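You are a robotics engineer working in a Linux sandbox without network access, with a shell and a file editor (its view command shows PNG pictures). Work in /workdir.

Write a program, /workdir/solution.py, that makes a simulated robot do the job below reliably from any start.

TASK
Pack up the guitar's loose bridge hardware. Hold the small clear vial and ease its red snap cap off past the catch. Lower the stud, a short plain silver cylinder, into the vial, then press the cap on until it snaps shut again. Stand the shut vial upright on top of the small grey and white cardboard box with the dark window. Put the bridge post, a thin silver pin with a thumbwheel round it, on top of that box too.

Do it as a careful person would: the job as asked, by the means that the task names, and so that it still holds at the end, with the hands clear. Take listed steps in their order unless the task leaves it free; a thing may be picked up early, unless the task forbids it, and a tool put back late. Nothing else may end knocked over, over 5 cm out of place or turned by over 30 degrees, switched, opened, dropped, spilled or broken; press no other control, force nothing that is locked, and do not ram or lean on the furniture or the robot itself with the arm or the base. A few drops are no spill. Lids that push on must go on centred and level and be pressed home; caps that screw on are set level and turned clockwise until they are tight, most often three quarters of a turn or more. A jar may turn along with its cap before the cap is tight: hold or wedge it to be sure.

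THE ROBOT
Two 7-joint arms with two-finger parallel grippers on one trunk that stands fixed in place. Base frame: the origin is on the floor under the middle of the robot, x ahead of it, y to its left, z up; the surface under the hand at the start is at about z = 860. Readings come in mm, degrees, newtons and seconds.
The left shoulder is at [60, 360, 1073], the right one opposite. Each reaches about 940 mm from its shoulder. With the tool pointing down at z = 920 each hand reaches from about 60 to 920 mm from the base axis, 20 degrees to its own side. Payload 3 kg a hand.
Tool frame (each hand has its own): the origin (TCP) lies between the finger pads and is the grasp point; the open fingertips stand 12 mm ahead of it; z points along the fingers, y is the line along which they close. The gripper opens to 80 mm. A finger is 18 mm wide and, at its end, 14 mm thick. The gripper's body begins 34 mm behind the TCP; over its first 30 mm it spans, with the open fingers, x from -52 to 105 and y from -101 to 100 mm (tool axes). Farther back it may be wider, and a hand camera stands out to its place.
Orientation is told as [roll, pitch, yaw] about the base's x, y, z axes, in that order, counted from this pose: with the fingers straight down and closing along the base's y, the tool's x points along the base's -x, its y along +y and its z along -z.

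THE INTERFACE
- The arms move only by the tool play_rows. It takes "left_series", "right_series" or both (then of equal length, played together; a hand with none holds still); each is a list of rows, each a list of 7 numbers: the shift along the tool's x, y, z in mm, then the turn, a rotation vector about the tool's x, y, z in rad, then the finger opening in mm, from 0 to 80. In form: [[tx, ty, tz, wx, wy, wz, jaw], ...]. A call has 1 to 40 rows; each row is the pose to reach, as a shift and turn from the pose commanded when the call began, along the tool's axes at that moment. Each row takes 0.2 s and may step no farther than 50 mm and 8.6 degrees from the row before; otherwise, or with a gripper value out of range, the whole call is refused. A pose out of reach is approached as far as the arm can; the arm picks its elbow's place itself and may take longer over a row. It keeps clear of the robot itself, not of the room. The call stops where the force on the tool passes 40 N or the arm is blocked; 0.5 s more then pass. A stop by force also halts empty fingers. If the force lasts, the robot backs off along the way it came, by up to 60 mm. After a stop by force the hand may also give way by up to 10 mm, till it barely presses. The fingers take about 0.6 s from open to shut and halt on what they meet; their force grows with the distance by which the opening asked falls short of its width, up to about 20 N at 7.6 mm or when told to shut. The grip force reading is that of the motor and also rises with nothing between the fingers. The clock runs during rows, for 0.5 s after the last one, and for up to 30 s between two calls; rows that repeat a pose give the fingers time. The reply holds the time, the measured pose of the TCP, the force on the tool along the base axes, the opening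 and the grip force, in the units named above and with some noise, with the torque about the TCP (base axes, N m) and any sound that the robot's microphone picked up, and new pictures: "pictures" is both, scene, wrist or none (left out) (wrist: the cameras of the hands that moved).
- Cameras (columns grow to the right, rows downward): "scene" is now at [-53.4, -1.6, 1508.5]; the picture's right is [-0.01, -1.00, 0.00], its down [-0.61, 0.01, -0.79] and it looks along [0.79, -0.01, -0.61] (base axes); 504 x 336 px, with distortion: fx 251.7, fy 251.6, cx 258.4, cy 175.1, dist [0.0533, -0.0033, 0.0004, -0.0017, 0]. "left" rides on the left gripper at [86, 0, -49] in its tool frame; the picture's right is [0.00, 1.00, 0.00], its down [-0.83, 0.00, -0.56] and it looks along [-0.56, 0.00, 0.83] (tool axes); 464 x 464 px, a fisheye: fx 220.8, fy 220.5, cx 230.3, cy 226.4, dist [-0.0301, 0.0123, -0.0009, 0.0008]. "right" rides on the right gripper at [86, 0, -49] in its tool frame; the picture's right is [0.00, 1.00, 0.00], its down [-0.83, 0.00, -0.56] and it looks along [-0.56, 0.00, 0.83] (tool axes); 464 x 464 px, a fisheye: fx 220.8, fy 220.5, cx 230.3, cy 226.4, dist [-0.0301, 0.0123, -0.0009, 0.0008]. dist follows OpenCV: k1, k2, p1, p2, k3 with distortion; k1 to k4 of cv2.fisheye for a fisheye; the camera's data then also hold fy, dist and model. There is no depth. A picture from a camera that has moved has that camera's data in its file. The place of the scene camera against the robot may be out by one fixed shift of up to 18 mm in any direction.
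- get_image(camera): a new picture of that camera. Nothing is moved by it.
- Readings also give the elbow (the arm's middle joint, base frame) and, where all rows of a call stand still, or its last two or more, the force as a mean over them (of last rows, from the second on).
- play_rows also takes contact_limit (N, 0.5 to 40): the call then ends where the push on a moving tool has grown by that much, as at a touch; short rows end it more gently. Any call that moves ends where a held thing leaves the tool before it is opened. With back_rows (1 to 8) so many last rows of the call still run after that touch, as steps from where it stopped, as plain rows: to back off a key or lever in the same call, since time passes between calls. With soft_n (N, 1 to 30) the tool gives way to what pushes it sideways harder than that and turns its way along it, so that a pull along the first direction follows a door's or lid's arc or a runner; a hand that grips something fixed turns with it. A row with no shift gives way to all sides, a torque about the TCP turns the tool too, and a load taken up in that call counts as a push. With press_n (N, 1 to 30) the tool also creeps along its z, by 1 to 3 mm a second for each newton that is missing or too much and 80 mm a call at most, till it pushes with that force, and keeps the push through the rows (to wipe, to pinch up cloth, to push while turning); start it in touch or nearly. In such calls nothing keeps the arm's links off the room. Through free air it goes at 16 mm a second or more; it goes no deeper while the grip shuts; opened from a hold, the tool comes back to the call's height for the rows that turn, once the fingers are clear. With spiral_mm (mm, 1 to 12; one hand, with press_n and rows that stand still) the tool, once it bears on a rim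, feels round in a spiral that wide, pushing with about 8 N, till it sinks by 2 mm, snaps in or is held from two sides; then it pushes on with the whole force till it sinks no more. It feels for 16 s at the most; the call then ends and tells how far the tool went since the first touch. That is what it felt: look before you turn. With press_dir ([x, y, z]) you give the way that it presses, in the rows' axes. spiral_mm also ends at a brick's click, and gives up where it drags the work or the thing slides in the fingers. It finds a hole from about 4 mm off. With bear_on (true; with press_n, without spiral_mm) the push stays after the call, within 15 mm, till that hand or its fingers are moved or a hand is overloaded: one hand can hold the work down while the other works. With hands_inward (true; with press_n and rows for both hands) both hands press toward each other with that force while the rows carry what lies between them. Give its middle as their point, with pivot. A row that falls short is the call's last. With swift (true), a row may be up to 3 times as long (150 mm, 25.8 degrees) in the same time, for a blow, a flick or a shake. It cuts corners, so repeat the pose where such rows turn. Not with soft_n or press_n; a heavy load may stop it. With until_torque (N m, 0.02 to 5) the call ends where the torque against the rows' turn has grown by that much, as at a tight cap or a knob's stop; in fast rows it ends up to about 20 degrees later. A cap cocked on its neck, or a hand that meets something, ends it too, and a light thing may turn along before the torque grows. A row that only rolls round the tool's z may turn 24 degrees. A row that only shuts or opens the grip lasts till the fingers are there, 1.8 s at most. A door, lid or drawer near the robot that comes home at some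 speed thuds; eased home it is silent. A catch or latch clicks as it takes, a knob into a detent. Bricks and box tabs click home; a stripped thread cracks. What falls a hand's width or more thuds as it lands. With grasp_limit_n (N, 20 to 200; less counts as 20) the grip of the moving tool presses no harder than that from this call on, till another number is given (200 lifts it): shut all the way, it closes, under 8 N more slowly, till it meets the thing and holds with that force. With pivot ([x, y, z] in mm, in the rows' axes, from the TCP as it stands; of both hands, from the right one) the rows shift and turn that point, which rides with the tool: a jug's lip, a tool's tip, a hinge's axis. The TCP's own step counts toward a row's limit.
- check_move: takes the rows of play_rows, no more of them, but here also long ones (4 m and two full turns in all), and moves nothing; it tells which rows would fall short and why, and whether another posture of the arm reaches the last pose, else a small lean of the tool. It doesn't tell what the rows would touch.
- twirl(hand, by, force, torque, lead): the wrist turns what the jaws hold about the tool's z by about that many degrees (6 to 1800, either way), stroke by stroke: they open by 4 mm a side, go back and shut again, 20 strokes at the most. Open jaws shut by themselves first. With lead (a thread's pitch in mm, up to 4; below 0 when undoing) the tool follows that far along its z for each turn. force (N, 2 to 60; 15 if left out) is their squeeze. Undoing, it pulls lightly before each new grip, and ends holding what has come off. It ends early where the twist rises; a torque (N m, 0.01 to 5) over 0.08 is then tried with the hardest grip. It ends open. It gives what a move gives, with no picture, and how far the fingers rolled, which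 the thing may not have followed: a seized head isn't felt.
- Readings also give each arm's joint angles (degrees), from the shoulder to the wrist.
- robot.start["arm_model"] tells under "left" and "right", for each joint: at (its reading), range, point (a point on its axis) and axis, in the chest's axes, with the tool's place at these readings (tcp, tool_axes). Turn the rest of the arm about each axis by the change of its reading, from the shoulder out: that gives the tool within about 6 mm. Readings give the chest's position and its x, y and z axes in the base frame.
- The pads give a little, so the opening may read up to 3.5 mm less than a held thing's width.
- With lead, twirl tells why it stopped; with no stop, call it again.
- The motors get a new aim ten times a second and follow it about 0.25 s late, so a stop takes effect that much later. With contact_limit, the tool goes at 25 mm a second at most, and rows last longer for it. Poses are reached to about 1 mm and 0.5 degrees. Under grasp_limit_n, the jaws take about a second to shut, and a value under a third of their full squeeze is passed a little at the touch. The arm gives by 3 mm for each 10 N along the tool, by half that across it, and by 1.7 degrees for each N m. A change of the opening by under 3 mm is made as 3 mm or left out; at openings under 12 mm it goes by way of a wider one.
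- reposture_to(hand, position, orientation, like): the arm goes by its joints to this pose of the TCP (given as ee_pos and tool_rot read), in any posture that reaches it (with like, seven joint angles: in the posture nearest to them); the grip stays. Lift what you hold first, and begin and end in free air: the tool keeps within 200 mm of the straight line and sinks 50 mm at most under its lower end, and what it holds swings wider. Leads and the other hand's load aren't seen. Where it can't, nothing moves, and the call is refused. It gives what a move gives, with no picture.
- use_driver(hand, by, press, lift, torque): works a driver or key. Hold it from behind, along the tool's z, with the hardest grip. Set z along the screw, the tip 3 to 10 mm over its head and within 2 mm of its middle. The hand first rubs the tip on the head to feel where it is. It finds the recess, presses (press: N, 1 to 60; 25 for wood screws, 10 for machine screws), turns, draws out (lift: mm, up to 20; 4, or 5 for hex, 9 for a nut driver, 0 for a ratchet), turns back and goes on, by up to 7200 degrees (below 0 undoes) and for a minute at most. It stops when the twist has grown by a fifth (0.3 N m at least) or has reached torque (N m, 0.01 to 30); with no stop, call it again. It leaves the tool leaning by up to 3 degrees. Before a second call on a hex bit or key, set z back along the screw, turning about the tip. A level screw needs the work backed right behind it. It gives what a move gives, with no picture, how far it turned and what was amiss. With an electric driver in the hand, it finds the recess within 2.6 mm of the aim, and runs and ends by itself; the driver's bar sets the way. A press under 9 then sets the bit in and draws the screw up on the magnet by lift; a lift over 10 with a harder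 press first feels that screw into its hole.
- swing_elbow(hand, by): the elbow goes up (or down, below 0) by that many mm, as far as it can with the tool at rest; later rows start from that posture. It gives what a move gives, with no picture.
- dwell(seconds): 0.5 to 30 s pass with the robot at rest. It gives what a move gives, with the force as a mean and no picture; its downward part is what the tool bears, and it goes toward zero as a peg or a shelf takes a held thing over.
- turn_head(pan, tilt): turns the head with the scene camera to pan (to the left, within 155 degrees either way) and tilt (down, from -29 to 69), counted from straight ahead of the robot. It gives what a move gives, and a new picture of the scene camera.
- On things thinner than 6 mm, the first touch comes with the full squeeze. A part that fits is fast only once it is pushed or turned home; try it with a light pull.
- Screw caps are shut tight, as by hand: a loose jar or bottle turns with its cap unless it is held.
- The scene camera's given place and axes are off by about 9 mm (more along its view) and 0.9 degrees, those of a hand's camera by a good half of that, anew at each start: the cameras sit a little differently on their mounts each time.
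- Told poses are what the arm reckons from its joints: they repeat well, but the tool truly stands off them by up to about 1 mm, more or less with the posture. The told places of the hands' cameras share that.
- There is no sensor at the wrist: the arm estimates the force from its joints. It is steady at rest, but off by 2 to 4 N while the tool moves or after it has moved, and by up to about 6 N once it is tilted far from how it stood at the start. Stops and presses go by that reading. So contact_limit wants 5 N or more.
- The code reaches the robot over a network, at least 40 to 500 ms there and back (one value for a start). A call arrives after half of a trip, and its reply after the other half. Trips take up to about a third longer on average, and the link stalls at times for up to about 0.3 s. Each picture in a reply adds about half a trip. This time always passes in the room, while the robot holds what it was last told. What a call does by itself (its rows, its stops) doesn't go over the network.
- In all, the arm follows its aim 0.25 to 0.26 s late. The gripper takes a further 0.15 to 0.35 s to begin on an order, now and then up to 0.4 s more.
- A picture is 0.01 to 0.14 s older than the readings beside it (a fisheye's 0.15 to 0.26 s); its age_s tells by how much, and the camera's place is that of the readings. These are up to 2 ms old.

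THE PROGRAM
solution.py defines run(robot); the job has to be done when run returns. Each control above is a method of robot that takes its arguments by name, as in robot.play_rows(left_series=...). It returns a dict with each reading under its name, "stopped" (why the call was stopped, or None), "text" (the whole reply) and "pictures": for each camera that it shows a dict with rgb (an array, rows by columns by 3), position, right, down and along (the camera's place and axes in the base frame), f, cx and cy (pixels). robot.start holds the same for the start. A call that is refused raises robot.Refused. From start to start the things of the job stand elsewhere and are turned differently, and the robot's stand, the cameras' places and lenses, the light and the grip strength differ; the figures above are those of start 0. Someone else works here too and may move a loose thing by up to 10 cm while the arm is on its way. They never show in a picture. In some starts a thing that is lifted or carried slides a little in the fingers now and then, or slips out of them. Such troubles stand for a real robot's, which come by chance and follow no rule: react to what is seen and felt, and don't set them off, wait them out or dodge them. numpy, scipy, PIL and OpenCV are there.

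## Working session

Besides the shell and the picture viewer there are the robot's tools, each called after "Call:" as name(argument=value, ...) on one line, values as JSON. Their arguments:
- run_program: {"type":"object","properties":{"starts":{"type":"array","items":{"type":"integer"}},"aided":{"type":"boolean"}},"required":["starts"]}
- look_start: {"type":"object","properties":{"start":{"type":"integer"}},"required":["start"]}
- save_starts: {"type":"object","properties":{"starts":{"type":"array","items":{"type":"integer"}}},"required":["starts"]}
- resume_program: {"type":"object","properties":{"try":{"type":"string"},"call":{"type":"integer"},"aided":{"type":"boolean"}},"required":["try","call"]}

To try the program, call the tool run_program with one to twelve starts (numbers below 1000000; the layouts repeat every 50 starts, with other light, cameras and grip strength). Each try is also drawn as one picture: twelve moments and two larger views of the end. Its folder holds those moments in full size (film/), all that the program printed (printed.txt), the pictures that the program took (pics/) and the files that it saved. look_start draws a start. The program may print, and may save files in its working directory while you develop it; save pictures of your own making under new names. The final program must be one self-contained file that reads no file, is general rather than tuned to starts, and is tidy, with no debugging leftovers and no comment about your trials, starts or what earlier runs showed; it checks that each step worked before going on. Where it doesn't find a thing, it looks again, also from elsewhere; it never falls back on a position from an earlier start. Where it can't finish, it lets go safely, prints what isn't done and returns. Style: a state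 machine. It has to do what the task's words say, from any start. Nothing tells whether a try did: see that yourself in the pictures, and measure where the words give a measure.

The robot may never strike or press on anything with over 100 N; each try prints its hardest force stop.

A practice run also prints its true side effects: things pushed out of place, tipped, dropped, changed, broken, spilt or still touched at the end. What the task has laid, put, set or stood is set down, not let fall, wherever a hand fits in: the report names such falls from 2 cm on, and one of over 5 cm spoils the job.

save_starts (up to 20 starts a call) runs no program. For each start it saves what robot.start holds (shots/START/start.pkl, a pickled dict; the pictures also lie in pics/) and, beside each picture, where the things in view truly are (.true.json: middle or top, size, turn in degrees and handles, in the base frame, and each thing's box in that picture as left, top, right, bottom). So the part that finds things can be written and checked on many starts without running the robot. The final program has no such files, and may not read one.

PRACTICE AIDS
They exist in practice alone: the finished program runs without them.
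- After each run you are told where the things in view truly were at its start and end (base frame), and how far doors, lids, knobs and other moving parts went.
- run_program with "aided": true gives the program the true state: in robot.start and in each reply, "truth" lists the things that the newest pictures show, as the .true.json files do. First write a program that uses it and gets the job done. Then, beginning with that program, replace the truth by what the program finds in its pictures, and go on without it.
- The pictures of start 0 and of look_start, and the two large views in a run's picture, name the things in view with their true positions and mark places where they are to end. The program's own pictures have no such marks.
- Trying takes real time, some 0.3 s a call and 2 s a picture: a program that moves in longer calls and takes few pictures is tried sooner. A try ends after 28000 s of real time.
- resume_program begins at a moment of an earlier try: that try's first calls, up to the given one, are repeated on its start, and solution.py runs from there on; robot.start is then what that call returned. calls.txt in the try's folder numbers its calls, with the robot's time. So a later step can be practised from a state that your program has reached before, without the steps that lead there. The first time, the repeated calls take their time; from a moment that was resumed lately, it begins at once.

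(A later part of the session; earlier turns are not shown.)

View /workdir/runs/030_start1579/film.png

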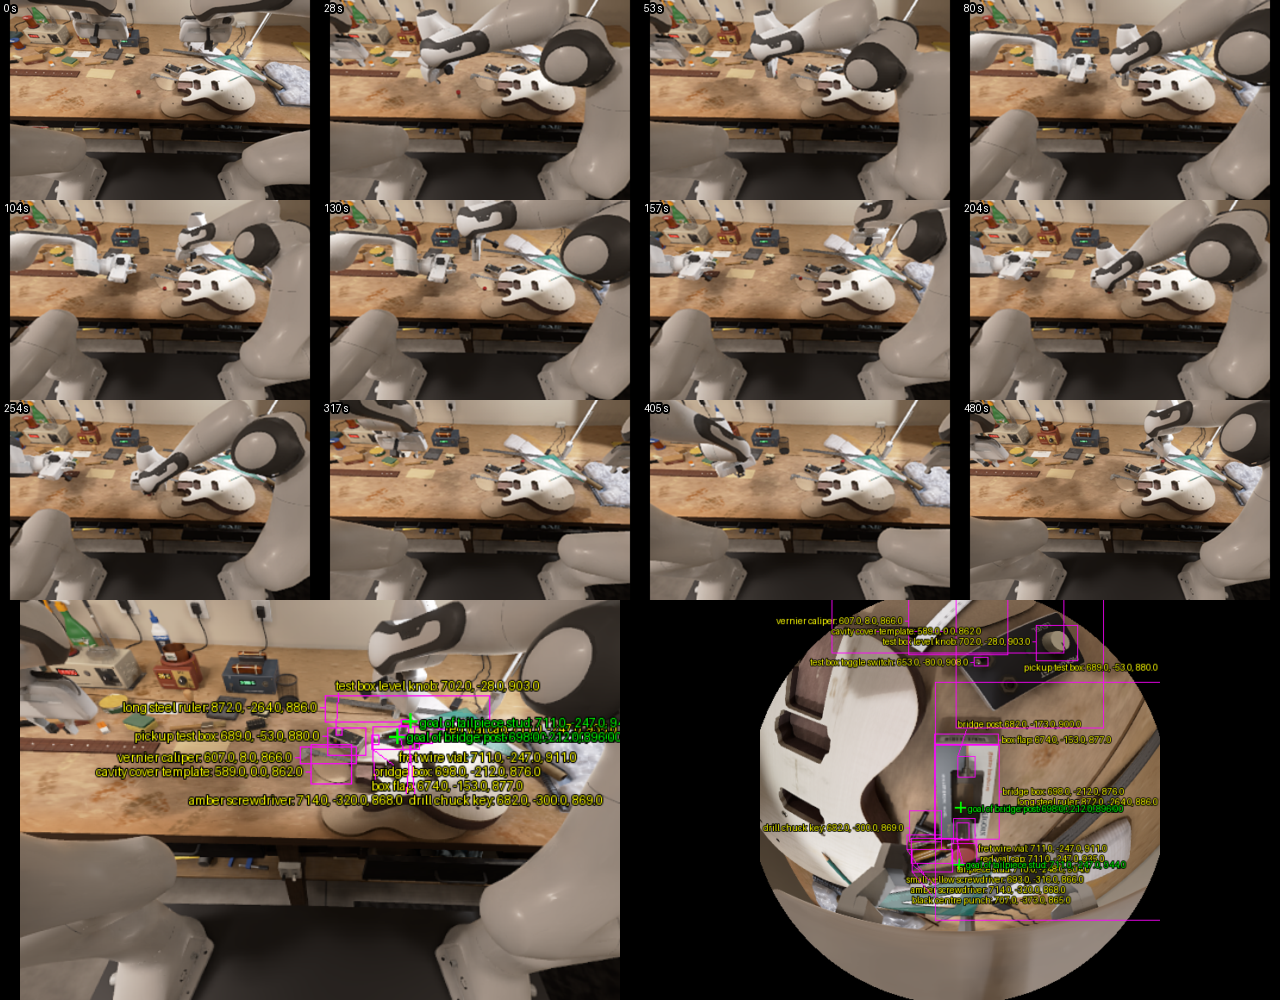

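Call:
run_program(starts=[30,31,32,33,34,35,36,37,38,39])

```text
start 30: the program ran to its end; ended at 441 s after 253 calls; force stops 0; side effects: none; picture: runs/031_start30/film.png
truly, at the start (base frame, mm): fret wire vial middle [450.0, 100.0, 878.0], turned -90.0 degrees; tailpiece stud middle [747.0, -210.0, 868.0], turned -90.0 degrees; bridge box middle [698.0, -262.0, 876.0], turned -68.0 degrees; bridge post middle [496.0, 368.0, 867.0], turned 170.0 degrees; unfinished guitar body middle [498.0, -340.0, 899.0], turned -95.0 degrees; green pencil middle [559.0, -467.0, 925.0], turned 121.0 degrees; body routing template middle [421.0, -238.0, 868.0], turned -90.0 degrees; test box toggle switch middle [653.0, -130.0, 908.0], turned to 32.0 degrees (shut 32.0, open -32.0); drill chuck key middle [682.0, -350.0, 869.0], turned -180.0 degrees; box flap middle [673.0, -203.0, 877.0], turned to -0.0 degrees (shut 0.0, open 150.0); small yellow screwdriver middle [693.0, -366.0, 866.0], turned 43.0 degrees; amber screwdriver middle [714.0, -370.0, 868.0], turned 53.0 degrees; maple headstock veneer middle [645.0, 380.0, 861.0], turned -93.0 degrees; black centre punch middle [707.0, -423.0, 865.0], turned -123.0 degrees; glue brush middle [750.0, 421.0, 867.0], turned -77.0 degrees; pickup test box middle [689.0, -103.0, 880.0], turned -122.0 degrees
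truly, at the end (base frame, mm): fret wire vial middle [710.0, -296.0, 911.0], turned 72.0 degrees; tailpiece stud middle [709.0, -297.0, 904.0], turned 25.0 degrees; bridge box middle [697.0, -261.0, 876.0], turned -67.0 degrees; bridge post middle [682.0, -223.0, 900.0], turned 111.0 degrees; red vial cap middle [710.0, -296.0, 935.0], turned 54.0 degrees; box flap middle [673.0, -203.0, 877.0], turned to -0.0 degrees (shut 0.0, open 150.0); test box toggle switch middle [653.0, -130.0, 908.0], turned to 32.0 degrees (shut 32.0, open -32.0); pickup test box middle [689.0, -103.0, 880.0], turned -122.0 degrees; test box level knob middle [702.0, -78.0, 903.0], turned to 0.0 degrees (shut 0.0, open 270.0); drill chuck key middle [682.0, -350.0, 869.0], turned -180.0 degrees; small yellow screwdriver middle [693.0, -366.0, 866.0], turned 43.0 degrees; amber screwdriver middle [714.0, -370.0, 868.0], turned 53.0 degrees; long steel ruler middle [872.0, -314.0, 886.0], turned -107.0 degrees; vernier caliper middle [612.0, -42.0, 866.0], turned -106.0 degrees; cavity cover template middle [595.0, -50.0, 862.0], turned -90.0 degrees; black centre punch middle [707.0, -423.0, 865.0], turned -123.0 degrees
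truly, parts that move: test box toggle switch turns from 32 (shut) to -32 (open) degrees: 32 at the start, 32 to 32 on the way, 32 at the end; box flap turns from 0 (shut) to 150 (open) degrees: -0 at the start, -0 to -0 on the way, -0 at the end; test box level knob turns from 0 (shut) to 270 (open) degrees: 0 at the start, 0 to 0 on the way, 0 at the end; caliper slider slides from 0 (shut) to 110 (open) mm: -0 at the start, -0 to -0 on the way, -0 at the end; middle bench drawer slides from 0 (shut) to 340 (open) mm: 0 at the start, 0 to 0 on the way, 0 at the end; bench lamp switch turns from -28 (shut) to 28 (open) degrees: 28 at the start, 28 to 28 on the way, 28 at the end; ceiling spotlight switch turns from -28 (shut) to 28 (open) degrees: 28 at the start, 28 to 28 on the way, 28 at the end; notebook cover turns from 0 (shut) to 175 (open) degrees: -0 at the start, -0 to -0 on the way, -0 at the end
insert_stud: the stud slipped out of the right hand
set_aside: the post slipped out of the left hand
The job is done.

start 31: the program ran to its end; ended at 266 s after 155 calls; force stops 0; side effects: none; picture: runs/031_start31/film.png
truly, at the start (base frame, mm): fret wire vial middle [500.0, 100.0, 878.0], turned -90.0 degrees; tailpiece stud middle [797.0, -210.0, 868.0], turned -90.0 degrees; bridge box middle [748.0, -262.0, 876.0], turned -68.0 degrees; bridge post middle [416.0, 295.0, 867.0], turned 101.0 degrees; red vial cap middle [500.0, 100.0, 902.0], turned -90.0 degrees; unfinished guitar body middle [548.0, -340.0, 899.0], turned -95.0 degrees; box flap middle [723.0, -203.0, 877.0], turned to -0.0 degrees (shut 0.0, open 150.0); green pencil middle [609.0, -467.0, 925.0], turned 121.0 degrees; body routing template middle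 [470.0, -238.0, 868.0], turned -90.0 degrees; drill chuck key middle [732.0, -351.0, 869.0], turned -180.0 degrees; small yellow screwdriver middle [743.0, -367.0, 866.0], turned 43.0 degrees; caliper slider middle [684.0, 11.0, 867.0], slid to -0.0 (shut 0.0, open 110.0); test box level knob middle [752.0, -78.0, 903.0], turned to 0.0 degrees (shut 0.0, open 270.0); pickup test box middle [739.0, -103.0, 880.0], turned -122.0 degrees; amber screwdriver middle [764.0, -371.0, 868.0], turned 53.0 degrees; vernier caliper middle [662.0, -42.0, 866.0], turned -106.0 degrees
truly, at the end (base frame, mm): fret wire vial middle [760.0, -298.0, 911.0], turned 89.0 degrees; tailpiece stud middle [761.0, -299.0, 904.0], turned 78.0 degrees; bridge box middle [748.0, -262.0, 876.0], turned -68.0 degrees; bridge post middle [738.0, -238.0, 900.0], turned -66.0 degrees; red vial cap middle [760.0, -298.0, 935.0], turned 89.0 degrees; box flap middle [724.0, -203.0, 877.0], turned to 0.0 degrees (shut 0.0, open 150.0); test box toggle switch middle [703.0, -130.0, 908.0], turned to 32.0 degrees (shut 32.0, open -32.0); pickup test box middle [739.0, -103.0, 880.0], turned -122.0 degrees; test box level knob middle [752.0, -78.0, 903.0], turned to 0.0 degrees (shut 0.0, open 270.0); drill chuck key middle [732.0, -351.0, 869.0], turned -180.0 degrees; small yellow screwdriver middle [743.0, -367.0, 866.0], turned 43.0 degrees; amber screwdriver middle [764.0, -371.0, 868.0], turned 53.0 degrees; long steel ruler middle [922.0, -314.0, 886.0], turned -107.0 degrees; vernier caliper middle [662.0, -42.0, 866.0], turned -106.0 degrees; cavity cover template middle [645.0, -50.0, 862.0], turned -90.0 degrees; black centre punch middle [756.0, -424.0, 865.0], turned -123.0 degrees
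truly, parts that move: box flap turns from 0 (shut) to 150 (open) degrees: -0 at the start, -0 to -0 on the way, 0 at the end; caliper slider slides from 0 (shut) to 110 (open) mm: -0 at the start, -0 to -0 on the way, -0 at the end; test box level knob turns from 0 (shut) to 270 (open) degrees: 0 at the start, 0 to 0 on the way, 0 at the end; test box toggle switch turns from 32 (shut) to -32 (open) degrees: 32 at the start, 32 to 32 on the way, 32 at the end; middle bench drawer slides from 0 (shut) to 340 (open) mm: 0 at the start, 0 to 0 on the way, 0 at the end; ceiling spotlight switch turns from -28 (shut) to 28 (open) degrees: 28 at the start, 28 to 28 on the way, 28 at the end; bench lamp switch turns from -28 (shut) to 28 (open) degrees: 28 at the start, 28 to 28 on the way, 28 at the end; notebook cover turns from 0 (shut) to 175 (open) degrees: -0 at the start, -0 to -0 on the way, -0 at the end
The job is done.

start 32: the program ran to its end; ended at 323 s after 163 calls; force stops 0; side effects: none; picture: runs/031_start32/film.png
truly, at the start (base frame, mm): fret wire vial middle [450.0, 100.0, 878.0], turned -90.0 degrees; tailpiece stud middle [747.0, -210.0, 868.0], turned -90.0 degrees; bridge box middle [698.0, -262.0, 876.0], turned -68.0 degrees; bridge post middle [549.0, 139.0, 867.0], turned -18.0 degrees; red vial cap middle [450.0, 100.0, 902.0], turned -90.0 degrees; unfinished guitar body middle [498.0, -340.0, 899.0], turned -95.0 degrees; body routing template middle [420.0, -238.0, 868.0], turned -90.0 degrees; maple headstock veneer middle [645.0, 380.0, 861.0], turned -93.0 degrees; box flap middle [673.0, -203.0, 877.0], turned to -0.0 degrees (shut 0.0, open 150.0); green pencil middle [559.0, -467.0, 925.0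], turned 121.0 degrees; cavity cover template middle [595.0, -50.0, 862.0], turned -90.0 degrees; test box level knob middle [702.0, -78.0, 903.0], turned to 0.0 degrees (shut 0.0, open 270.0); black humbucker pickup middle [770.0, 220.0, 869.0], turned -69.0 degrees; pickup test box middle [689.0, -103.0, 880.0], turned -122.0 degrees; vernier caliper middle [612.0, -42.0, 866.0], turned -106.0 degrees; caliper slider middle [634.0, 11.0, 867.0], slid to -0.0 (shut 0.0, open 110.0)
truly, at the end (base frame, mm): fret wire vial middle [711.0, -297.0, 911.0], turned 70.0 degrees; tailpiece stud middle [711.0, -296.0, 904.0], turned 86.0 degrees; bridge box middle [698.0, -262.0, 876.0], turned -68.0 degrees; bridge post middle [683.0, -223.0, 900.0], turned 109.0 degrees; red vial cap middle [711.0, -297.0, 935.0], turned 70.0 degrees; box flap middle [673.0, -203.0, 877.0], turned to 0.0 degrees (shut 0.0, open 150.0); test box toggle switch middle [653.0, -130.0, 908.0], turned to 32.0 degrees (shut 32.0, open -32.0); pickup test box middle [689.0, -103.0, 880.0], turned -122.0 degrees; test box level knob middle [702.0, -78.0, 903.0], turned to 0.0 degrees (shut 0.0, open 270.0); drill chuck key middle [682.0, -351.0, 869.0], turned -180.0 degrees; small yellow screwdriver middle [693.0, -367.0, 866.0], turned 43.0 degrees; amber screwdriver middle [714.0, -371.0, 868.0], turned 53.0 degrees; long steel ruler middle [872.0, -314.0, 886.0], turned -107.0 degrees; vernier caliper middle [612.0, -42.0, 866.0], turned -106.0 degrees; cavity cover template middle [595.0, -50.0, 862.0], turned -90.0 degrees; black centre punch middle [706.0, -424.0, 865.0], turned -123.0 degrees
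truly, parts that move: box flap turns from 0 (shut) to 150 (open) degrees: -0 at the start, -0 to -0 on the way, 0 at the end; test box level knob turns from 0 (shut) to 270 (open) degrees: 0 at the start, 0 to 0 on the way, 0 at the end; caliper slider slides from 0 (shut) to 110 (open) mm: -0 at the start, -0 to -0 on the way, -0 at the end; middle bench drawer slides from 0 (shut) to 340 (open) mm: 0 at the start, 0 to 0 on the way, 0 at the end; test box toggle switch turns from 32 (shut) to -32 (open) degrees: 32 at the start, 32 to 32 on the way, 32 at the end; bench lamp switch turns from -28 (shut) to 28 (open) degrees: 28 at the start, 28 to 28 on the way, 28 at the end; ceiling spotlight switch turns from -28 (shut) to 28 (open) degrees: 28 at the start, 28 to 28 on the way, 28 at the end; notebook cover turns from 0 (shut) to 175 (open) degrees: -0 at the start, -0 to -0 on the way, -0 at the end
The job is done.

start 33: the program ran to its end; ended at 492 s after 291 calls; force stops 0; side effects: none; picture: runs/031_start33/film.png
truly, at the start (base frame, mm): fret wire vial middle [450.0, 50.0, 878.0], turned -90.0 degrees; tailpiece stud middle [747.0, -260.0, 868.0], turned -90.0 degrees; bridge box middle [698.0, -312.0, 876.0], turned -68.0 degrees; bridge post middle [437.0, 360.0, 867.0], turned -111.0 degrees; red vial cap middle [450.0, 50.0, 902.0], turned -90.0 degrees; box flap middle [673.0, -253.0, 877.0], turned to -0.0 degrees (shut 0.0, open 150.0); test box level knob middle [702.0, -128.0, 903.0], turned to 0.0 degrees (shut 0.0, open 270.0); unfinished guitar body middle [498.0, -390.0, 899.0], turned -95.0 degrees; pickup test box middle [689.0, -153.0, 880.0], turned -122.0 degrees; drill chuck key middle [682.0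, -400.0, 869.0], turned -180.0 degrees; cavity cover template middle [595.0, -100.0, 862.0], turned -90.0 degrees; vernier caliper middle [612.0, -92.0, 866.0], turned -106.0 degrees; green pencil middle [559.0, -517.0, 925.0], turned 121.0 degrees; small yellow screwdriver middle [693.0, -416.0, 866.0], turned 43.0 degrees; body routing template middle [421.0, -288.0, 868.0], turned -90.0 degrees; caliper slider middle [634.0, -39.0, 867.0], slid to -0.0 (shut 0.0, open 110.0)
truly, at the end (base frame, mm): fret wire vial middle [713.0, -346.0, 911.0], turned 93.0 degrees; tailpiece stud middle [714.0, -347.0, 904.0], turned 101.0 degrees; bridge box middle [698.0, -312.0, 876.0], turned -68.0 degrees; bridge post middle [682.0, -273.0, 900.0], turned 113.0 degrees; red vial cap middle [713.0, -346.0, 935.0], turned -176.0 degrees; box flap middle [673.0, -253.0, 877.0], turned to -0.0 degrees (shut 0.0, open 150.0); test box toggle switch middle [653.0, -180.0, 908.0], turned to 32.0 degrees (shut 32.0, open -32.0); pickup test box middle [689.0, -153.0, 880.0], turned -122.0 degrees; test box level knob middle [702.0, -128.0, 903.0], turned to 0.0 degrees (shut 0.0, open 270.0); drill chuck key middle [682.0, -400.0, 869.0], turned -180.0 degrees; small yellow screwdriver middle [693.0, -416.0, 866.0], turned 43.0 degrees; amber screwdriver middle [714.0, -420.0, 868.0], turned 53.0 degrees; long steel ruler middle [872.0, -364.0, 886.0], turned -107.0 degrees; vernier caliper middle [612.0, -92.0, 866.0], turned -106.0 degrees; cavity cover template middle [595.0, -100.0, 862.0], turned -90.0 degrees; black centre punch middle [707.0, -473.0, 865.0], turned -123.0 degrees
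truly, parts that move: box flap turns from 0 (shut) to 150 (open) degrees: -0 at the start, -0 to -0 on the way, -0 at the end; test box level knob turns from 0 (shut) to 270 (open) degrees: 0 at the start, 0 to 0 on the way, 0 at the end; caliper slider slides from 0 (shut) to 110 (open) mm: -0 at the start, -0 to -0 on the way, -0 at the end; middle bench drawer slides from 0 (shut) to 340 (open) mm: 0 at the start, 0 to 0 on the way, 0 at the end; test box toggle switch turns from 32 (shut) to -32 (open) degrees: 32 at the start, 32 to 32 on the way, 32 at the end; ceiling spotlight switch turns from -28 (shut) to 28 (open) degrees: 28 at the start, 28 to 28 on the way, 28 at the end; bench lamp switch turns from -28 (shut) to 28 (open) degrees: 28 at the start, 28 to 28 on the way, 28 at the end; notebook cover turns from 0 (shut) to 175 (open) degrees: -0 at the start, -0 to -0 on the way, -0 at the end
shut_vial: the cap slipped out of the right hand
set_aside: the cap slipped out of the right hand
The job is done.

start 34: the program ran to its end; ended at 311 s after 182 calls; force stops 0; side effects: none; picture: runs/031_start34/film.png
truly, at the start (base frame, mm): fret wire vial middle [450.0, 50.0, 878.0], turned -90.0 degrees; tailpiece stud middle [747.0, -260.0, 868.0], turned -90.0 degrees; bridge box middle [698.0, -312.0, 876.0], turned -68.0 degrees; bridge post middle [510.0, 408.0, 867.0], turned 113.0 degrees; unfinished guitar body middle [498.0, -390.0, 899.0], turned -95.0 degrees; body routing template middle [420.0, -288.0, 868.0], turned -90.0 degrees; test box toggle switch middle [653.0, -180.0, 908.0], turned to 32.0 degrees (shut 32.0, open -32.0); red vial cap middle [450.0, 50.0, 902.0], turned -90.0 degrees; black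 humbucker pickup middle [770.0, 170.0, 869.0], turned -69.0 degrees; caliper slider middle [634.0, -39.0, 867.0], slid to -0.0 (shut 0.0, open 110.0); box flap middle [673.0, -253.0, 877.0], turned to -0.0 degrees (shut 0.0, open 150.0); maple headstock veneer middle [645.0, 330.0, 861.0], turned -93.0 degrees; cavity cover template middle [595.0, -100.0, 862.0], turned -90.0 degrees; cream humbucker pickup middle [845.0, 170.0, 869.0], turned -103.0 degrees; test box level knob middle [702.0, -128.0, 903.0], turned to 0.0 degrees (shut 0.0, open 270.0); green pencil middle [559.0, -517.0, 925.0], turned 121.0 degrees
truly, at the end (base frame, mm): fret wire vial middle [711.0, -348.0, 911.0], turned 90.0 degrees; tailpiece stud middle [713.0, -347.0, 904.0], turned 97.0 degrees; bridge box middle [698.0, -312.0, 876.0], turned -68.0 degrees; bridge post middle [687.0, -285.0, 900.0], turned -68.0 degrees; red vial cap middle [711.0, -348.0, 935.0], turned 90.0 degrees; box flap middle [674.0, -253.0, 877.0], turned to -0.0 degrees (shut 0.0, open 150.0); test box toggle switch middle [653.0, -180.0, 908.0], turned to 32.0 degrees (shut 32.0, open -32.0); pickup test box middle [689.0, -153.0, 880.0], turned -122.0 degrees; test box level knob middle [702.0, -128.0, 903.0], turned to 0.0 degrees (shut 0.0, open 270.0); drill chuck key middle [682.0, -401.0, 869.0], turned -180.0 degrees; small yellow screwdriver middle [693.0, -417.0, 866.0], turned 43.0 degrees; amber screwdriver middle [714.0, -421.0, 868.0], turned 53.0 degrees; long steel ruler middle [872.0, -364.0, 886.0], turned -107.0 degrees; cavity cover template middle [595.0, -100.0, 862.0], turned -90.0 degrees; vernier caliper middle [612.0, -92.0, 866.0], turned -106.0 degrees; black centre punch middle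 [706.0, -474.0, 865.0], turned -123.0 degrees
truly, parts that move: test box toggle switch turns from 32 (shut) to -32 (open) degrees: 32 at the start, 32 to 32 on the way, 32 at the end; caliper slider slides from 0 (shut) to 110 (open) mm: -0 at the start, -0 to -0 on the way, -0 at the end; box flap turns from 0 (shut) to 150 (open) degrees: -0 at the start, -0 to -0 on the way, -0 at the end; test box level knob turns from 0 (shut) to 270 (open) degrees: 0 at the start, 0 to 0 on the way, 0 at the end; middle bench drawer slides from 0 (shut) to 340 (open) mm: 0 at the start, 0 to 0 on the way, 0 at the end; ceiling spotlight switch turns from -28 (shut) to 28 (open) degrees: 28 at the start, 28 to 28 on the way, 28 at the end; bench lamp switch turns from -28 (shut) to 28 (open) degrees: 28 at the start, 28 to 28 on the way, 28 at the end
The job is done.

start 35: the program ran to its end; ended at 278 s after 159 calls; force stops 0; side effects: none; picture: runs/031_start35/film.png
truly, at the start (base frame, mm): fret wire vial middle [500.0, 100.0, 878.0], turned -90.0 degrees; tailpiece stud middle [797.0, -210.0, 868.0], turned -90.0 degrees; bridge box middle [748.0, -262.0, 876.0], turned -68.0 degrees; bridge post middle [398.0, 133.0, 867.0], turned -54.0 degrees; red vial cap middle [500.0, 100.0, 902.0], turned -90.0 degrees; unfinished guitar body middle [548.0, -340.0, 899.0], turned -95.0 degrees; green pencil middle [609.0, -467.0, 925.0], turned 121.0 degrees; body routing template middle [471.0, -238.0, 868.0], turned -90.0 degrees; drill chuck key middle [732.0, -350.0, 869.0], turned -180.0 degrees; maple headstock veneer middle [695.0, 380.0, 861.0], turned -93.0 degrees; small yellow screwdriver middle [743.0, -366.0, 866.0],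 turned 43.0 degrees; caliper slider middle [684.0, 11.0, 867.0], slid to -0.0 (shut 0.0, open 110.0); box flap middle [723.0, -203.0, 877.0], turned to -0.0 degrees (shut 0.0, open 150.0); amber screwdriver middle [764.0, -370.0, 868.0], turned 53.0 degrees; black centre punch middle [757.0, -423.0, 865.0], turned -123.0 degrees; vernier caliper middle [662.0, -42.0, 866.0], turned -106.0 degrees
truly, at the end (base frame, mm): fret wire vial middle [762.0, -298.0, 911.0], turned 89.0 degrees; tailpiece stud middle [762.0, -298.0, 904.0], turned 93.0 degrees; bridge box middle [748.0, -262.0, 876.0], turned -68.0 degrees; bridge post middle [733.0, -223.0, 900.0], turned 110.0 degrees; red vial cap middle [762.0, -298.0, 935.0], turned 88.0 degrees; box flap middle [723.0, -203.0, 877.0], turned to -0.0 degrees (shut 0.0, open 150.0); test box toggle switch middle [703.0, -130.0, 908.0], turned to 32.0 degrees (shut 32.0, open -32.0); pickup test box middle [739.0, -103.0, 880.0], turned -122.0 degrees; test box level knob middle [752.0, -78.0, 903.0], turned to 0.0 degrees (shut 0.0, open 270.0); drill chuck key middle [732.0, -350.0, 869.0], turned -180.0 degrees; small yellow screwdriver middle [743.0, -366.0, 866.0], turned 43.0 degrees; amber screwdriver middle [764.0, -370.0, 868.0], turned 53.0 degrees; long steel ruler middle [922.0, -314.0, 886.0], turned -107.0 degrees; vernier caliper middle [662.0, -42.0, 866.0], turned -106.0 degrees; cavity cover template middle [645.0, -50.0, 862.0], turned -90.0 degrees; black centre punch middle [757.0, -423.0, 865.0], turned -123.0 degrees
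truly, parts that move: caliper slider slides from 0 (shut) to 110 (open) mm: -0 at the start, -0 to -0 on the way, -0 at the end; box flap turns from 0 (shut) to 150 (open) degrees: -0 at the start, -0 to -0 on the way, -0 at the end; middle bench drawer slides from 0 (shut) to 340 (open) mm: 0 at the start, 0 to 0 on the way, 0 at the end; test box level knob turns from 0 (shut) to 270 (open) degrees: 0 at the start, 0 to 0 on the way, 0 at the end; test box toggle switch turns from 32 (shut) to -32 (open) degrees: 32 at the start, 32 to 32 on the way, 32 at the end; notebook cover turns from 0 (shut) to 175 (open) degrees: -0 at the start, -0 to -0 on the way, -0 at the end; right bench drawer slides from 0 (shut) to 340 (open) mm: 62 at the start, 62 to 62 on the way, 62 at the end
The job is done.

start 36: the program ran to its end; ended at 261 s after 162 calls; force stops 0; side effects: none; picture: runs/031_start36/film.png
truly, at the start (base frame, mm): fret wire vial middle [500.0, 100.0, 878.0], turned -90.0 degrees; tailpiece stud middle [797.0, -210.0, 868.0], turned -90.0 degrees; bridge box middle [748.0, -262.0, 876.0], turned -68.0 degrees; bridge post middle [386.0, 257.0, 867.0], turned -137.0 degrees; red vial cap middle [500.0, 100.0, 902.0], turned -90.0 degrees; unfinished guitar body middle [548.0, -340.0, 899.0], turned -95.0 degrees; box flap middle [723.0, -203.0, 877.0], turned to -0.0 degrees (shut 0.0, open 150.0); body routing template middle [470.0, -238.0, 868.0], turned -90.0 degrees; maple headstock veneer middle [695.0, 380.0, 861.0], turned -93.0 degrees; green pencil middle [609.0, -467.0, 925.0], turned 121.0 degrees; test box level knob middle [752.0, -78.0, 903.0], turned to 0.0 degrees (shut 0.0, open 270.0); pickup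 test box middle [739.0, -103.0, 880.0], turned -122.0 degrees; drill chuck key middle [732.0, -351.0, 869.0], turned -180.0 degrees; cavity cover template middle [645.0, -50.0, 862.0], turned -90.0 degrees; caliper slider middle [684.0, 11.0, 867.0], slid to -0.0 (shut 0.0, open 110.0); small yellow screwdriver middle [743.0, -367.0, 866.0], turned 43.0 degrees
truly, at the end (base frame, mm): fret wire vial middle [761.0, -298.0, 911.0], turned 90.0 degrees; tailpiece stud middle [760.0, -298.0, 904.0], turned 93.0 degrees; bridge box middle [748.0, -262.0, 876.0], turned -68.0 degrees; bridge post middle [733.0, -224.0, 900.0], turned 115.0 degrees; red vial cap middle [761.0, -298.0, 935.0], turned 92.0 degrees; box flap middle [724.0, -203.0, 877.0], turned to 0.0 degrees (shut 0.0, open 150.0); test box toggle switch middle [703.0, -130.0, 908.0], turned to 32.0 degrees (shut 32.0, open -32.0); pickup test box middle [739.0, -103.0, 880.0], turned -122.0 degrees; test box level knob middle [752.0, -78.0, 903.0], turned to 0.0 degrees (shut 0.0, open 270.0); drill chuck key middle [732.0, -351.0, 869.0], turned -180.0 degrees; small yellow screwdriver middle [743.0, -367.0, 866.0], turned 43.0 degrees; amber screwdriver middle [764.0, -371.0, 868.0], turned 53.0 degrees; long steel ruler middle [922.0, -314.0, 886.0], turned -107.0 degrees; vernier caliper middle [662.0, -42.0, 866.0], turned -106.0 degrees; cavity cover template middle [645.0, -50.0, 862.0], turned -90.0 degrees; black centre punch middle [756.0, -424.0, 865.0], turned -123.0 degrees
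truly, parts that move: box flap turns from 0 (shut) to 150 (open) degrees: -0 at the start, -0 to -0 on the way, 0 at the end; test box level knob turns from 0 (shut) to 270 (open) degrees: 0 at the start, 0 to 0 on the way, 0 at the end; caliper slider slides from 0 (shut) to 110 (open) mm: -0 at the start, -0 to -0 on the way, -0 at the end; test box toggle switch turns from 32 (shut) to -32 (open) degrees: 32 at the start, 32 to 32 on the way, 32 at the end; middle bench drawer slides from 0 (shut) to 340 (open) mm: 0 at the start, 0 to 0 on the way, 0 at the end; notebook cover turns from 0 (shut) to 175 (open) degrees: -0 at the start, -0 to -0 on the way, -0 at the end; right bench drawer slides from 0 (shut) to 340 (open) mm: 62 at the start, 62 to 62 on the way, 62 at the end
The job is done.

start 37: the program ran to its end; ended at 285 s after 177 calls; force stops 0; side effects: none; picture: runs/031_start37/film.png
truly, at the start (base frame, mm): fret wire vial middle [500.0, 100.0, 878.0], turned -90.0 degrees; tailpiece stud middle [797.0, -210.0, 868.0], turned -90.0 degrees; bridge box middle [748.0, -262.0, 876.0], turned -68.0 degrees; bridge post middle [604.0, 224.0, 867.0], turned 176.0 degrees; red vial cap middle [500.0, 100.0, 902.0], turned -90.0 degrees; body routing template middle [470.0, -238.0, 868.0], turned -90.0 degrees; unfinished guitar body middle [548.0, -340.0, 899.0], turned -95.0 degrees; maple headstock veneer middle [695.0, 380.0, 861.0], turned -93.0 degrees; black humbucker pickup middle [820.0, 220.0, 869.0], turned -69.0 degrees; caliper slider middle [684.0, 11.0, 867.0], slid to -0.0 (shut 0.0, open 110.0); box flap middle [723.0, -203.0, 877.0], turned to -0.0 degrees (shut 0.0, open 150.0); cavity cover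 template middle [645.0, -50.0, 862.0], turned -90.0 degrees; glue brush middle [800.0, 420.0, 867.0], turned -77.0 degrees; test box level knob middle [752.0, -78.0, 903.0], turned to 0.0 degrees (shut 0.0, open 270.0); cream humbucker pickup middle [895.0, 220.0, 869.0], turned -103.0 degrees; pickup test box middle [739.0, -103.0, 880.0], turned -122.0 degrees
truly, at the end (base frame, mm): fret wire vial middle [762.0, -298.0, 911.0], turned 89.0 degrees; tailpiece stud middle [762.0, -298.0, 904.0], turned 79.0 degrees; bridge box middle [748.0, -262.0, 876.0], turned -68.0 degrees; bridge post middle [733.0, -224.0, 900.0], turned 109.0 degrees; red vial cap middle [762.0, -298.0, 935.0], turned 93.0 degrees; box flap middle [723.0, -203.0, 877.0], turned to 0.0 degrees (shut 0.0, open 150.0); test box toggle switch middle [703.0, -130.0, 908.0], turned to 32.0 degrees (shut 32.0, open -32.0); pickup test box middle [739.0, -103.0, 880.0], turned -122.0 degrees; test box level knob middle [752.0, -78.0, 903.0], turned to 0.0 degrees (shut 0.0, open 270.0); drill chuck key middle [732.0, -351.0, 869.0], turned -180.0 degrees; small yellow screwdriver middle [743.0, -367.0, 866.0], turned 43.0 degrees; amber screwdriver middle [764.0, -371.0, 868.0], turned 53.0 degrees; long steel ruler middle [922.0, -314.0, 886.0], turned -107.0 degrees; vernier caliper middle [662.0, -42.0, 866.0], turned -106.0 degrees; cavity cover template middle [645.0, -50.0, 862.0], turned -90.0 degrees; black centre punch middle [756.0, -424.0, 865.0], turned -123.0 degrees
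truly, parts that move: caliper slider slides from 0 (shut) to 110 (open) mm: -0 at the start, -0 to -0 on the way, -0 at the end; box flap turns from 0 (shut) to 150 (open) degrees: -0 at the start, -0 to -0 on the way, 0 at the end; test box level knob turns from 0 (shut) to 270 (open) degrees: 0 at the start, 0 to 0 on the way, 0 at the end; middle bench drawer slides from 0 (shut) to 340 (open) mm: 0 at the start, 0 to 0 on the way, 0 at the end; test box toggle switch turns from 32 (shut) to -32 (open) degrees: 32 at the start, 32 to 32 on the way, 32 at the end; bench lamp switch turns from -28 (shut) to 28 (open) degrees: 28 at the start, 28 to 28 on the way, 28 at the end; ceiling spotlight switch turns from -28 (shut) to 28 (open) degrees: 28 at the start, 28 to 28 on the way, 28 at the end; notebook cover turns from 0 (shut) to 175 (open) degrees: -0 at the start, -0 to -0 on the way, -0 at the end
The job is done.

start 38: the program ran to its end; ended at 334 s after 192 calls; force stops 0; side effects: none; picture: runs/031_start38/film.png
truly, at the start (base frame, mm): fret wire vial middle [450.0, 150.0, 878.0], turned -90.0 degrees; tailpiece stud middle [747.0, -160.0, 868.0], turned -90.0 degrees; bridge box middle [698.0, -212.0, 876.0], turned -68.0 degrees; bridge post middle [499.0, 222.0, 867.0], turned -105.0 degrees; unfinished guitar body middle [498.0, -290.0, 899.0], turned -95.0 degrees; green pencil middle [559.0, -417.0, 925.0], turned 121.0 degrees; drill chuck key middle [682.0, -300.0, 869.0], turned -180.0 degrees; small yellow screwdriver middle [693.0, -316.0, 866.0], turned 43.0 degrees; box flap middle [673.0, -153.0, 877.0], turned to -0.0 degrees (shut 0.0, open 150.0); amber screwdriver middle [714.0, -320.0, 868.0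], turned 53.0 degrees; red vial cap middle [450.0, 150.0, 902.0], turned -90.0 degrees; body routing template middle [421.0, -188.0, 868.0], turned -90.0 degrees; black centre punch middle [707.0, -373.0, 865.0], turned -123.0 degrees; caliper slider middle [634.0, 61.0, 867.0], slid to -0.0 (shut 0.0, open 110.0); green set square middle [726.0, -511.0, 908.0], turned -134.0 degrees; pickup test box middle [689.0, -53.0, 880.0], turned -122.0 degrees
truly, at the end (base frame, mm): fret wire vial middle [711.0, -247.0, 911.0], turned 89.0 degrees; tailpiece stud middle [710.0, -247.0, 904.0], turned 87.0 degrees; bridge box middle [698.0, -212.0, 876.0], turned -68.0 degrees; bridge post middle [679.0, -172.0, 900.0], turned 114.0 degrees; red vial cap middle [711.0, -247.0, 935.0], turned 90.0 degrees; box flap middle [674.0, -153.0, 877.0], turned to -0.0 degrees (shut 0.0, open 150.0); test box toggle switch middle [653.0, -80.0, 908.0], turned to 32.0 degrees (shut 32.0, open -32.0); pickup test box middle [689.0, -53.0, 880.0], turned -122.0 degrees; test box level knob middle [702.0, -28.0, 903.0], turned to 0.0 degrees (shut 0.0, open 270.0); drill chuck key middle [682.0, -300.0, 869.0], turned -180.0 degrees; small yellow screwdriver middle [693.0, -316.0, 866.0], turned 43.0 degrees; amber screwdriver middle [714.0, -320.0, 868.0], turned 53.0 degrees; long steel ruler middle [872.0, -264.0, 886.0], turned -107.0 degrees; vernier caliper middle [612.0, 8.0, 866.0], turned -106.0 degrees; cavity cover template middle [595.0, 0.0, 862.0], turned -90.0 degrees; black centre punch middle [707.0, -373.0, 865.0], turned -123.0 degrees
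truly, parts that move: box flap turns from 0 (shut) to 150 (open) degrees: -0 at the start, -0 to -0 on the way, -0 at the end; caliper slider slides from 0 (shut) to 110 (open) mm: -0 at the start, -0 to -0 on the way, -0 at the end; test box toggle switch turns from 32 (shut) to -32 (open) degrees: 32 at the start, 32 to 32 on the way, 32 at the end; test box level knob turns from 0 (shut) to 270 (open) degrees: 0 at the start, 0 to 0 on the way, 0 at the end; middle bench drawer slides from 0 (shut) to 340 (open) mm: 0 at the start, 0 to 0 on the way, 0 at the end; bench lamp switch turns from -28 (shut) to 28 (open) degrees: 28 at the start, 28 to 28 on the way, 28 at the end; ceiling spotlight switch turns from -28 (shut) to 28 (open) degrees: 28 at the start, 28 to 28 on the way, 28 at the end; notebook cover turns from 0 (shut) to 175 (open) degrees: -0 at the start, -0 to -0 on the way, -0 at the end
take_post: the fingers didn't get round the post
The job is done.

start 39: the program ran to its end; ended at 253 s after 157 calls; force stops 0; side effects: none; picture: runs/031_start39/film.png
truly, at the start (base frame, mm): fret wire vial middle [500.0, 100.0, 878.0], turned -90.0 degrees; tailpiece stud middle [797.0, -210.0, 868.0], turned -90.0 degrees; bridge box middle [748.0, -262.0, 876.0], turned -68.0 degrees; bridge post middle [456.0, 225.0, 867.0], turned -56.0 degrees; unfinished guitar body middle [548.0, -340.0, 899.0], turned -95.0 degrees; body routing template middle [471.0, -238.0, 868.0], turned -90.0 degrees; green pencil middle [609.0, -467.0, 925.0], turned 121.0 degrees; red vial cap middle [500.0, 100.0, 902.0], turned -90.0 degrees; box flap middle [723.0, -203.0, 877.0], turned to -0.0 degrees (shut 0.0, open 150.0); drill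 chuck key middle [732.0, -350.0, 869.0], turned -180.0 degrees; small yellow screwdriver middle [743.0, -366.0, 866.0], turned 43.0 degrees; amber screwdriver middle [764.0, -370.0, 868.0], turned 53.0 degrees; maple headstock veneer middle [695.0, 380.0, 861.0], turned -93.0 degrees; pickup test box middle [739.0, -103.0, 880.0], turned -122.0 degrees; black humbucker pickup middle [820.0, 220.0, 869.0], turned -69.0 degrees; black centre punch middle [757.0, -423.0, 865.0], turned -123.0 degrees
truly, at the end (base frame, mm): fret wire vial middle [760.0, -297.0, 911.0], turned 89.0 degrees; tailpiece stud middle [760.0, -298.0, 904.0], turned 93.0 degrees; bridge box middle [748.0, -262.0, 876.0], turned -68.0 degrees; bridge post middle [732.0, -223.0, 900.0], turned 116.0 degrees; red vial cap middle [760.0, -297.0, 935.0], turned 89.0 degrees; box flap middle [724.0, -203.0, 877.0], turned to -0.0 degrees (shut 0.0, open 150.0); test box toggle switch middle [703.0, -130.0, 908.0], turned to 32.0 degrees (shut 32.0, open -32.0); pickup test box middle [739.0, -103.0, 880.0], turned -122.0 degrees; test box level knob middle [752.0, -78.0, 903.0], turned to 0.0 degrees (shut 0.0, open 270.0); drill chuck key middle [732.0, -350.0, 869.0], turned -180.0 degrees; small yellow screwdriver middle [743.0, -366.0, 866.0], turned 43.0 degrees; amber screwdriver middle [764.0, -370.0, 868.0], turned 53.0 degrees; long steel ruler middle [922.0, -314.0, 886.0], turned -107.0 degrees; vernier caliper middle [662.0, -42.0, 866.0], turned -106.0 degrees; cavity cover template middle [645.0, -50.0, 862.0], turned -90.0 degrees; black centre punch middle [757.0, -423.0, 865.0], turned -123.0 degrees
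truly, parts that move: box flap turns from 0 (shut) to 150 (open) degrees: -0 at the start, -0 to -0 on the way, -0 at the end; middle bench drawer slides from 0 (shut) to 340 (open) mm: 0 at the start, 0 to 0 on the way, 0 at the end; test box level knob turns from 0 (shut) to 270 (open) degrees: 0 at the start, 0 to 0 on the way, 0 at the end; caliper slider slides from 0 (shut) to 110 (open) mm: -0 at the start, -0 to -0 on the way, -0 at the end; test box toggle switch turns from 32 (shut) to -32 (open) degrees: 32 at the start, 32 to 32 on the way, 32 at the end; notebook cover turns from 0 (shut) to 175 (open) degrees: -0 at the start, -0 to -0 on the way, -0 at the end; right bench drawer slides from 0 (shut) to 340 (open) mm: 62 at the start, 62 to 62 on the way, 62 at the end
The job is done.
```

View /workdir/runs/031_start33/film.png

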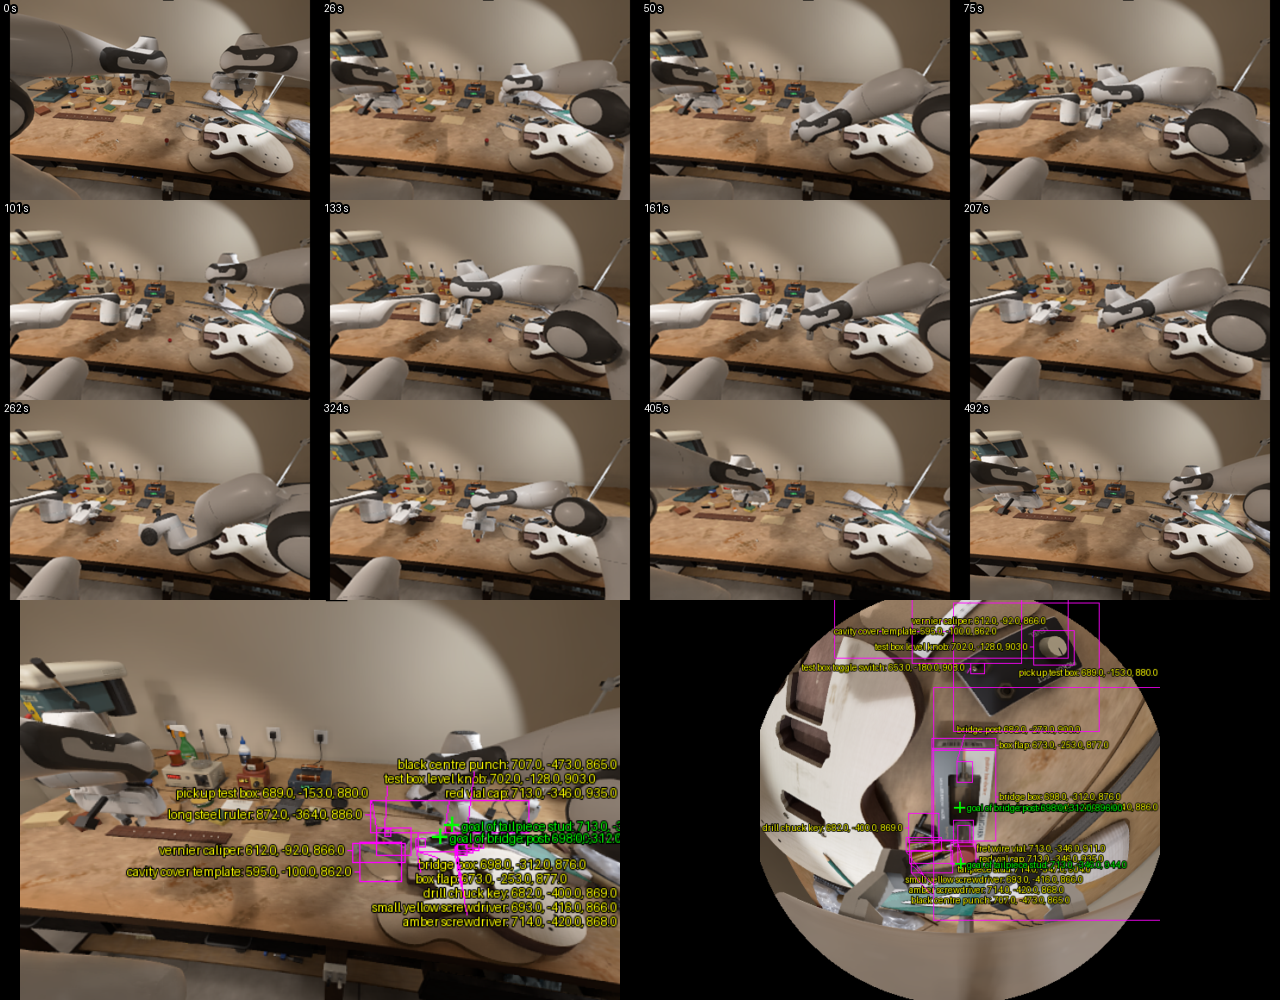

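```bash
cd /workdir/runs; ls 031_start30 031_start30/pics | tail -20; cat /workdir/dev/mont.py
```

```text
241_right.json
241_right.png
243_right.json
243_right.png
245_right.json
245_right.png
249_left.json
249_left.png
251_left.json
251_left.png
262_left.json
262_left.png
273_right.json
273_right.png
275_right.json
275_right.png
285_right.json
285_right.png
294_right.json
294_right.png
import sys,pickle,numpy as np,cv2
from PIL import Image
def load(f):
    if f.endswith('.pkl'): return pickle.load(open(f,'rb'))['rgb']
    return np.array(Image.open(f).convert('RGB'))
def mont(ims,cols,scale,out,labels=None):
    ims=[cv2.resize(i,None,fx=scale,fy=scale,interpolation=cv2.INTER_CUBIC) for i in ims]
    h=max(i.shape[0] for i in ims); w=max(i.shape[1] for i in ims)
    rows=(len(ims)+cols-1)//cols; M=np.zeros((rows*h,cols*w,3),np.uint8)
    for k,i in enumerate(ims):
        i=i.copy()
        if labels: cv2.putText(i,str(labels[k]),(3,14),0,0.5,(255,255,0),1)
        M[k//cols*h:k//cols*h+i.shape[0],k%cols*w:k%cols*w+i.shape[1]]=i
    Image.fromarray(M).save(out)
if __name__=='__main__':
    cols=int(sys.argv[1]); sc=float(sys.argv[2]); a=sys.argv[3:]; crop=None
    if ',' in a[0]: crop=[int(v) for v in a[0].split(',')]; a=a[1:]
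    ims=[load(f) for f in a]
    if crop: ims=[i[crop[1]:crop[3],crop[0]:crop[2]] for i in ims]
    mont(ims,cols,sc,'/workdir/dev/m.png',[f.split('/')[-1] for f in a])
```

```bash
cd /workdir/dev; python3 mont.py 5 1.5 140,130,310,330 $(for s in 30 31 32 33 34 35 36 37 38 39; do ls /workdir/runs/031_start$s/pics/*_right.png | tail -1; done)
```

```text
(no output)
```

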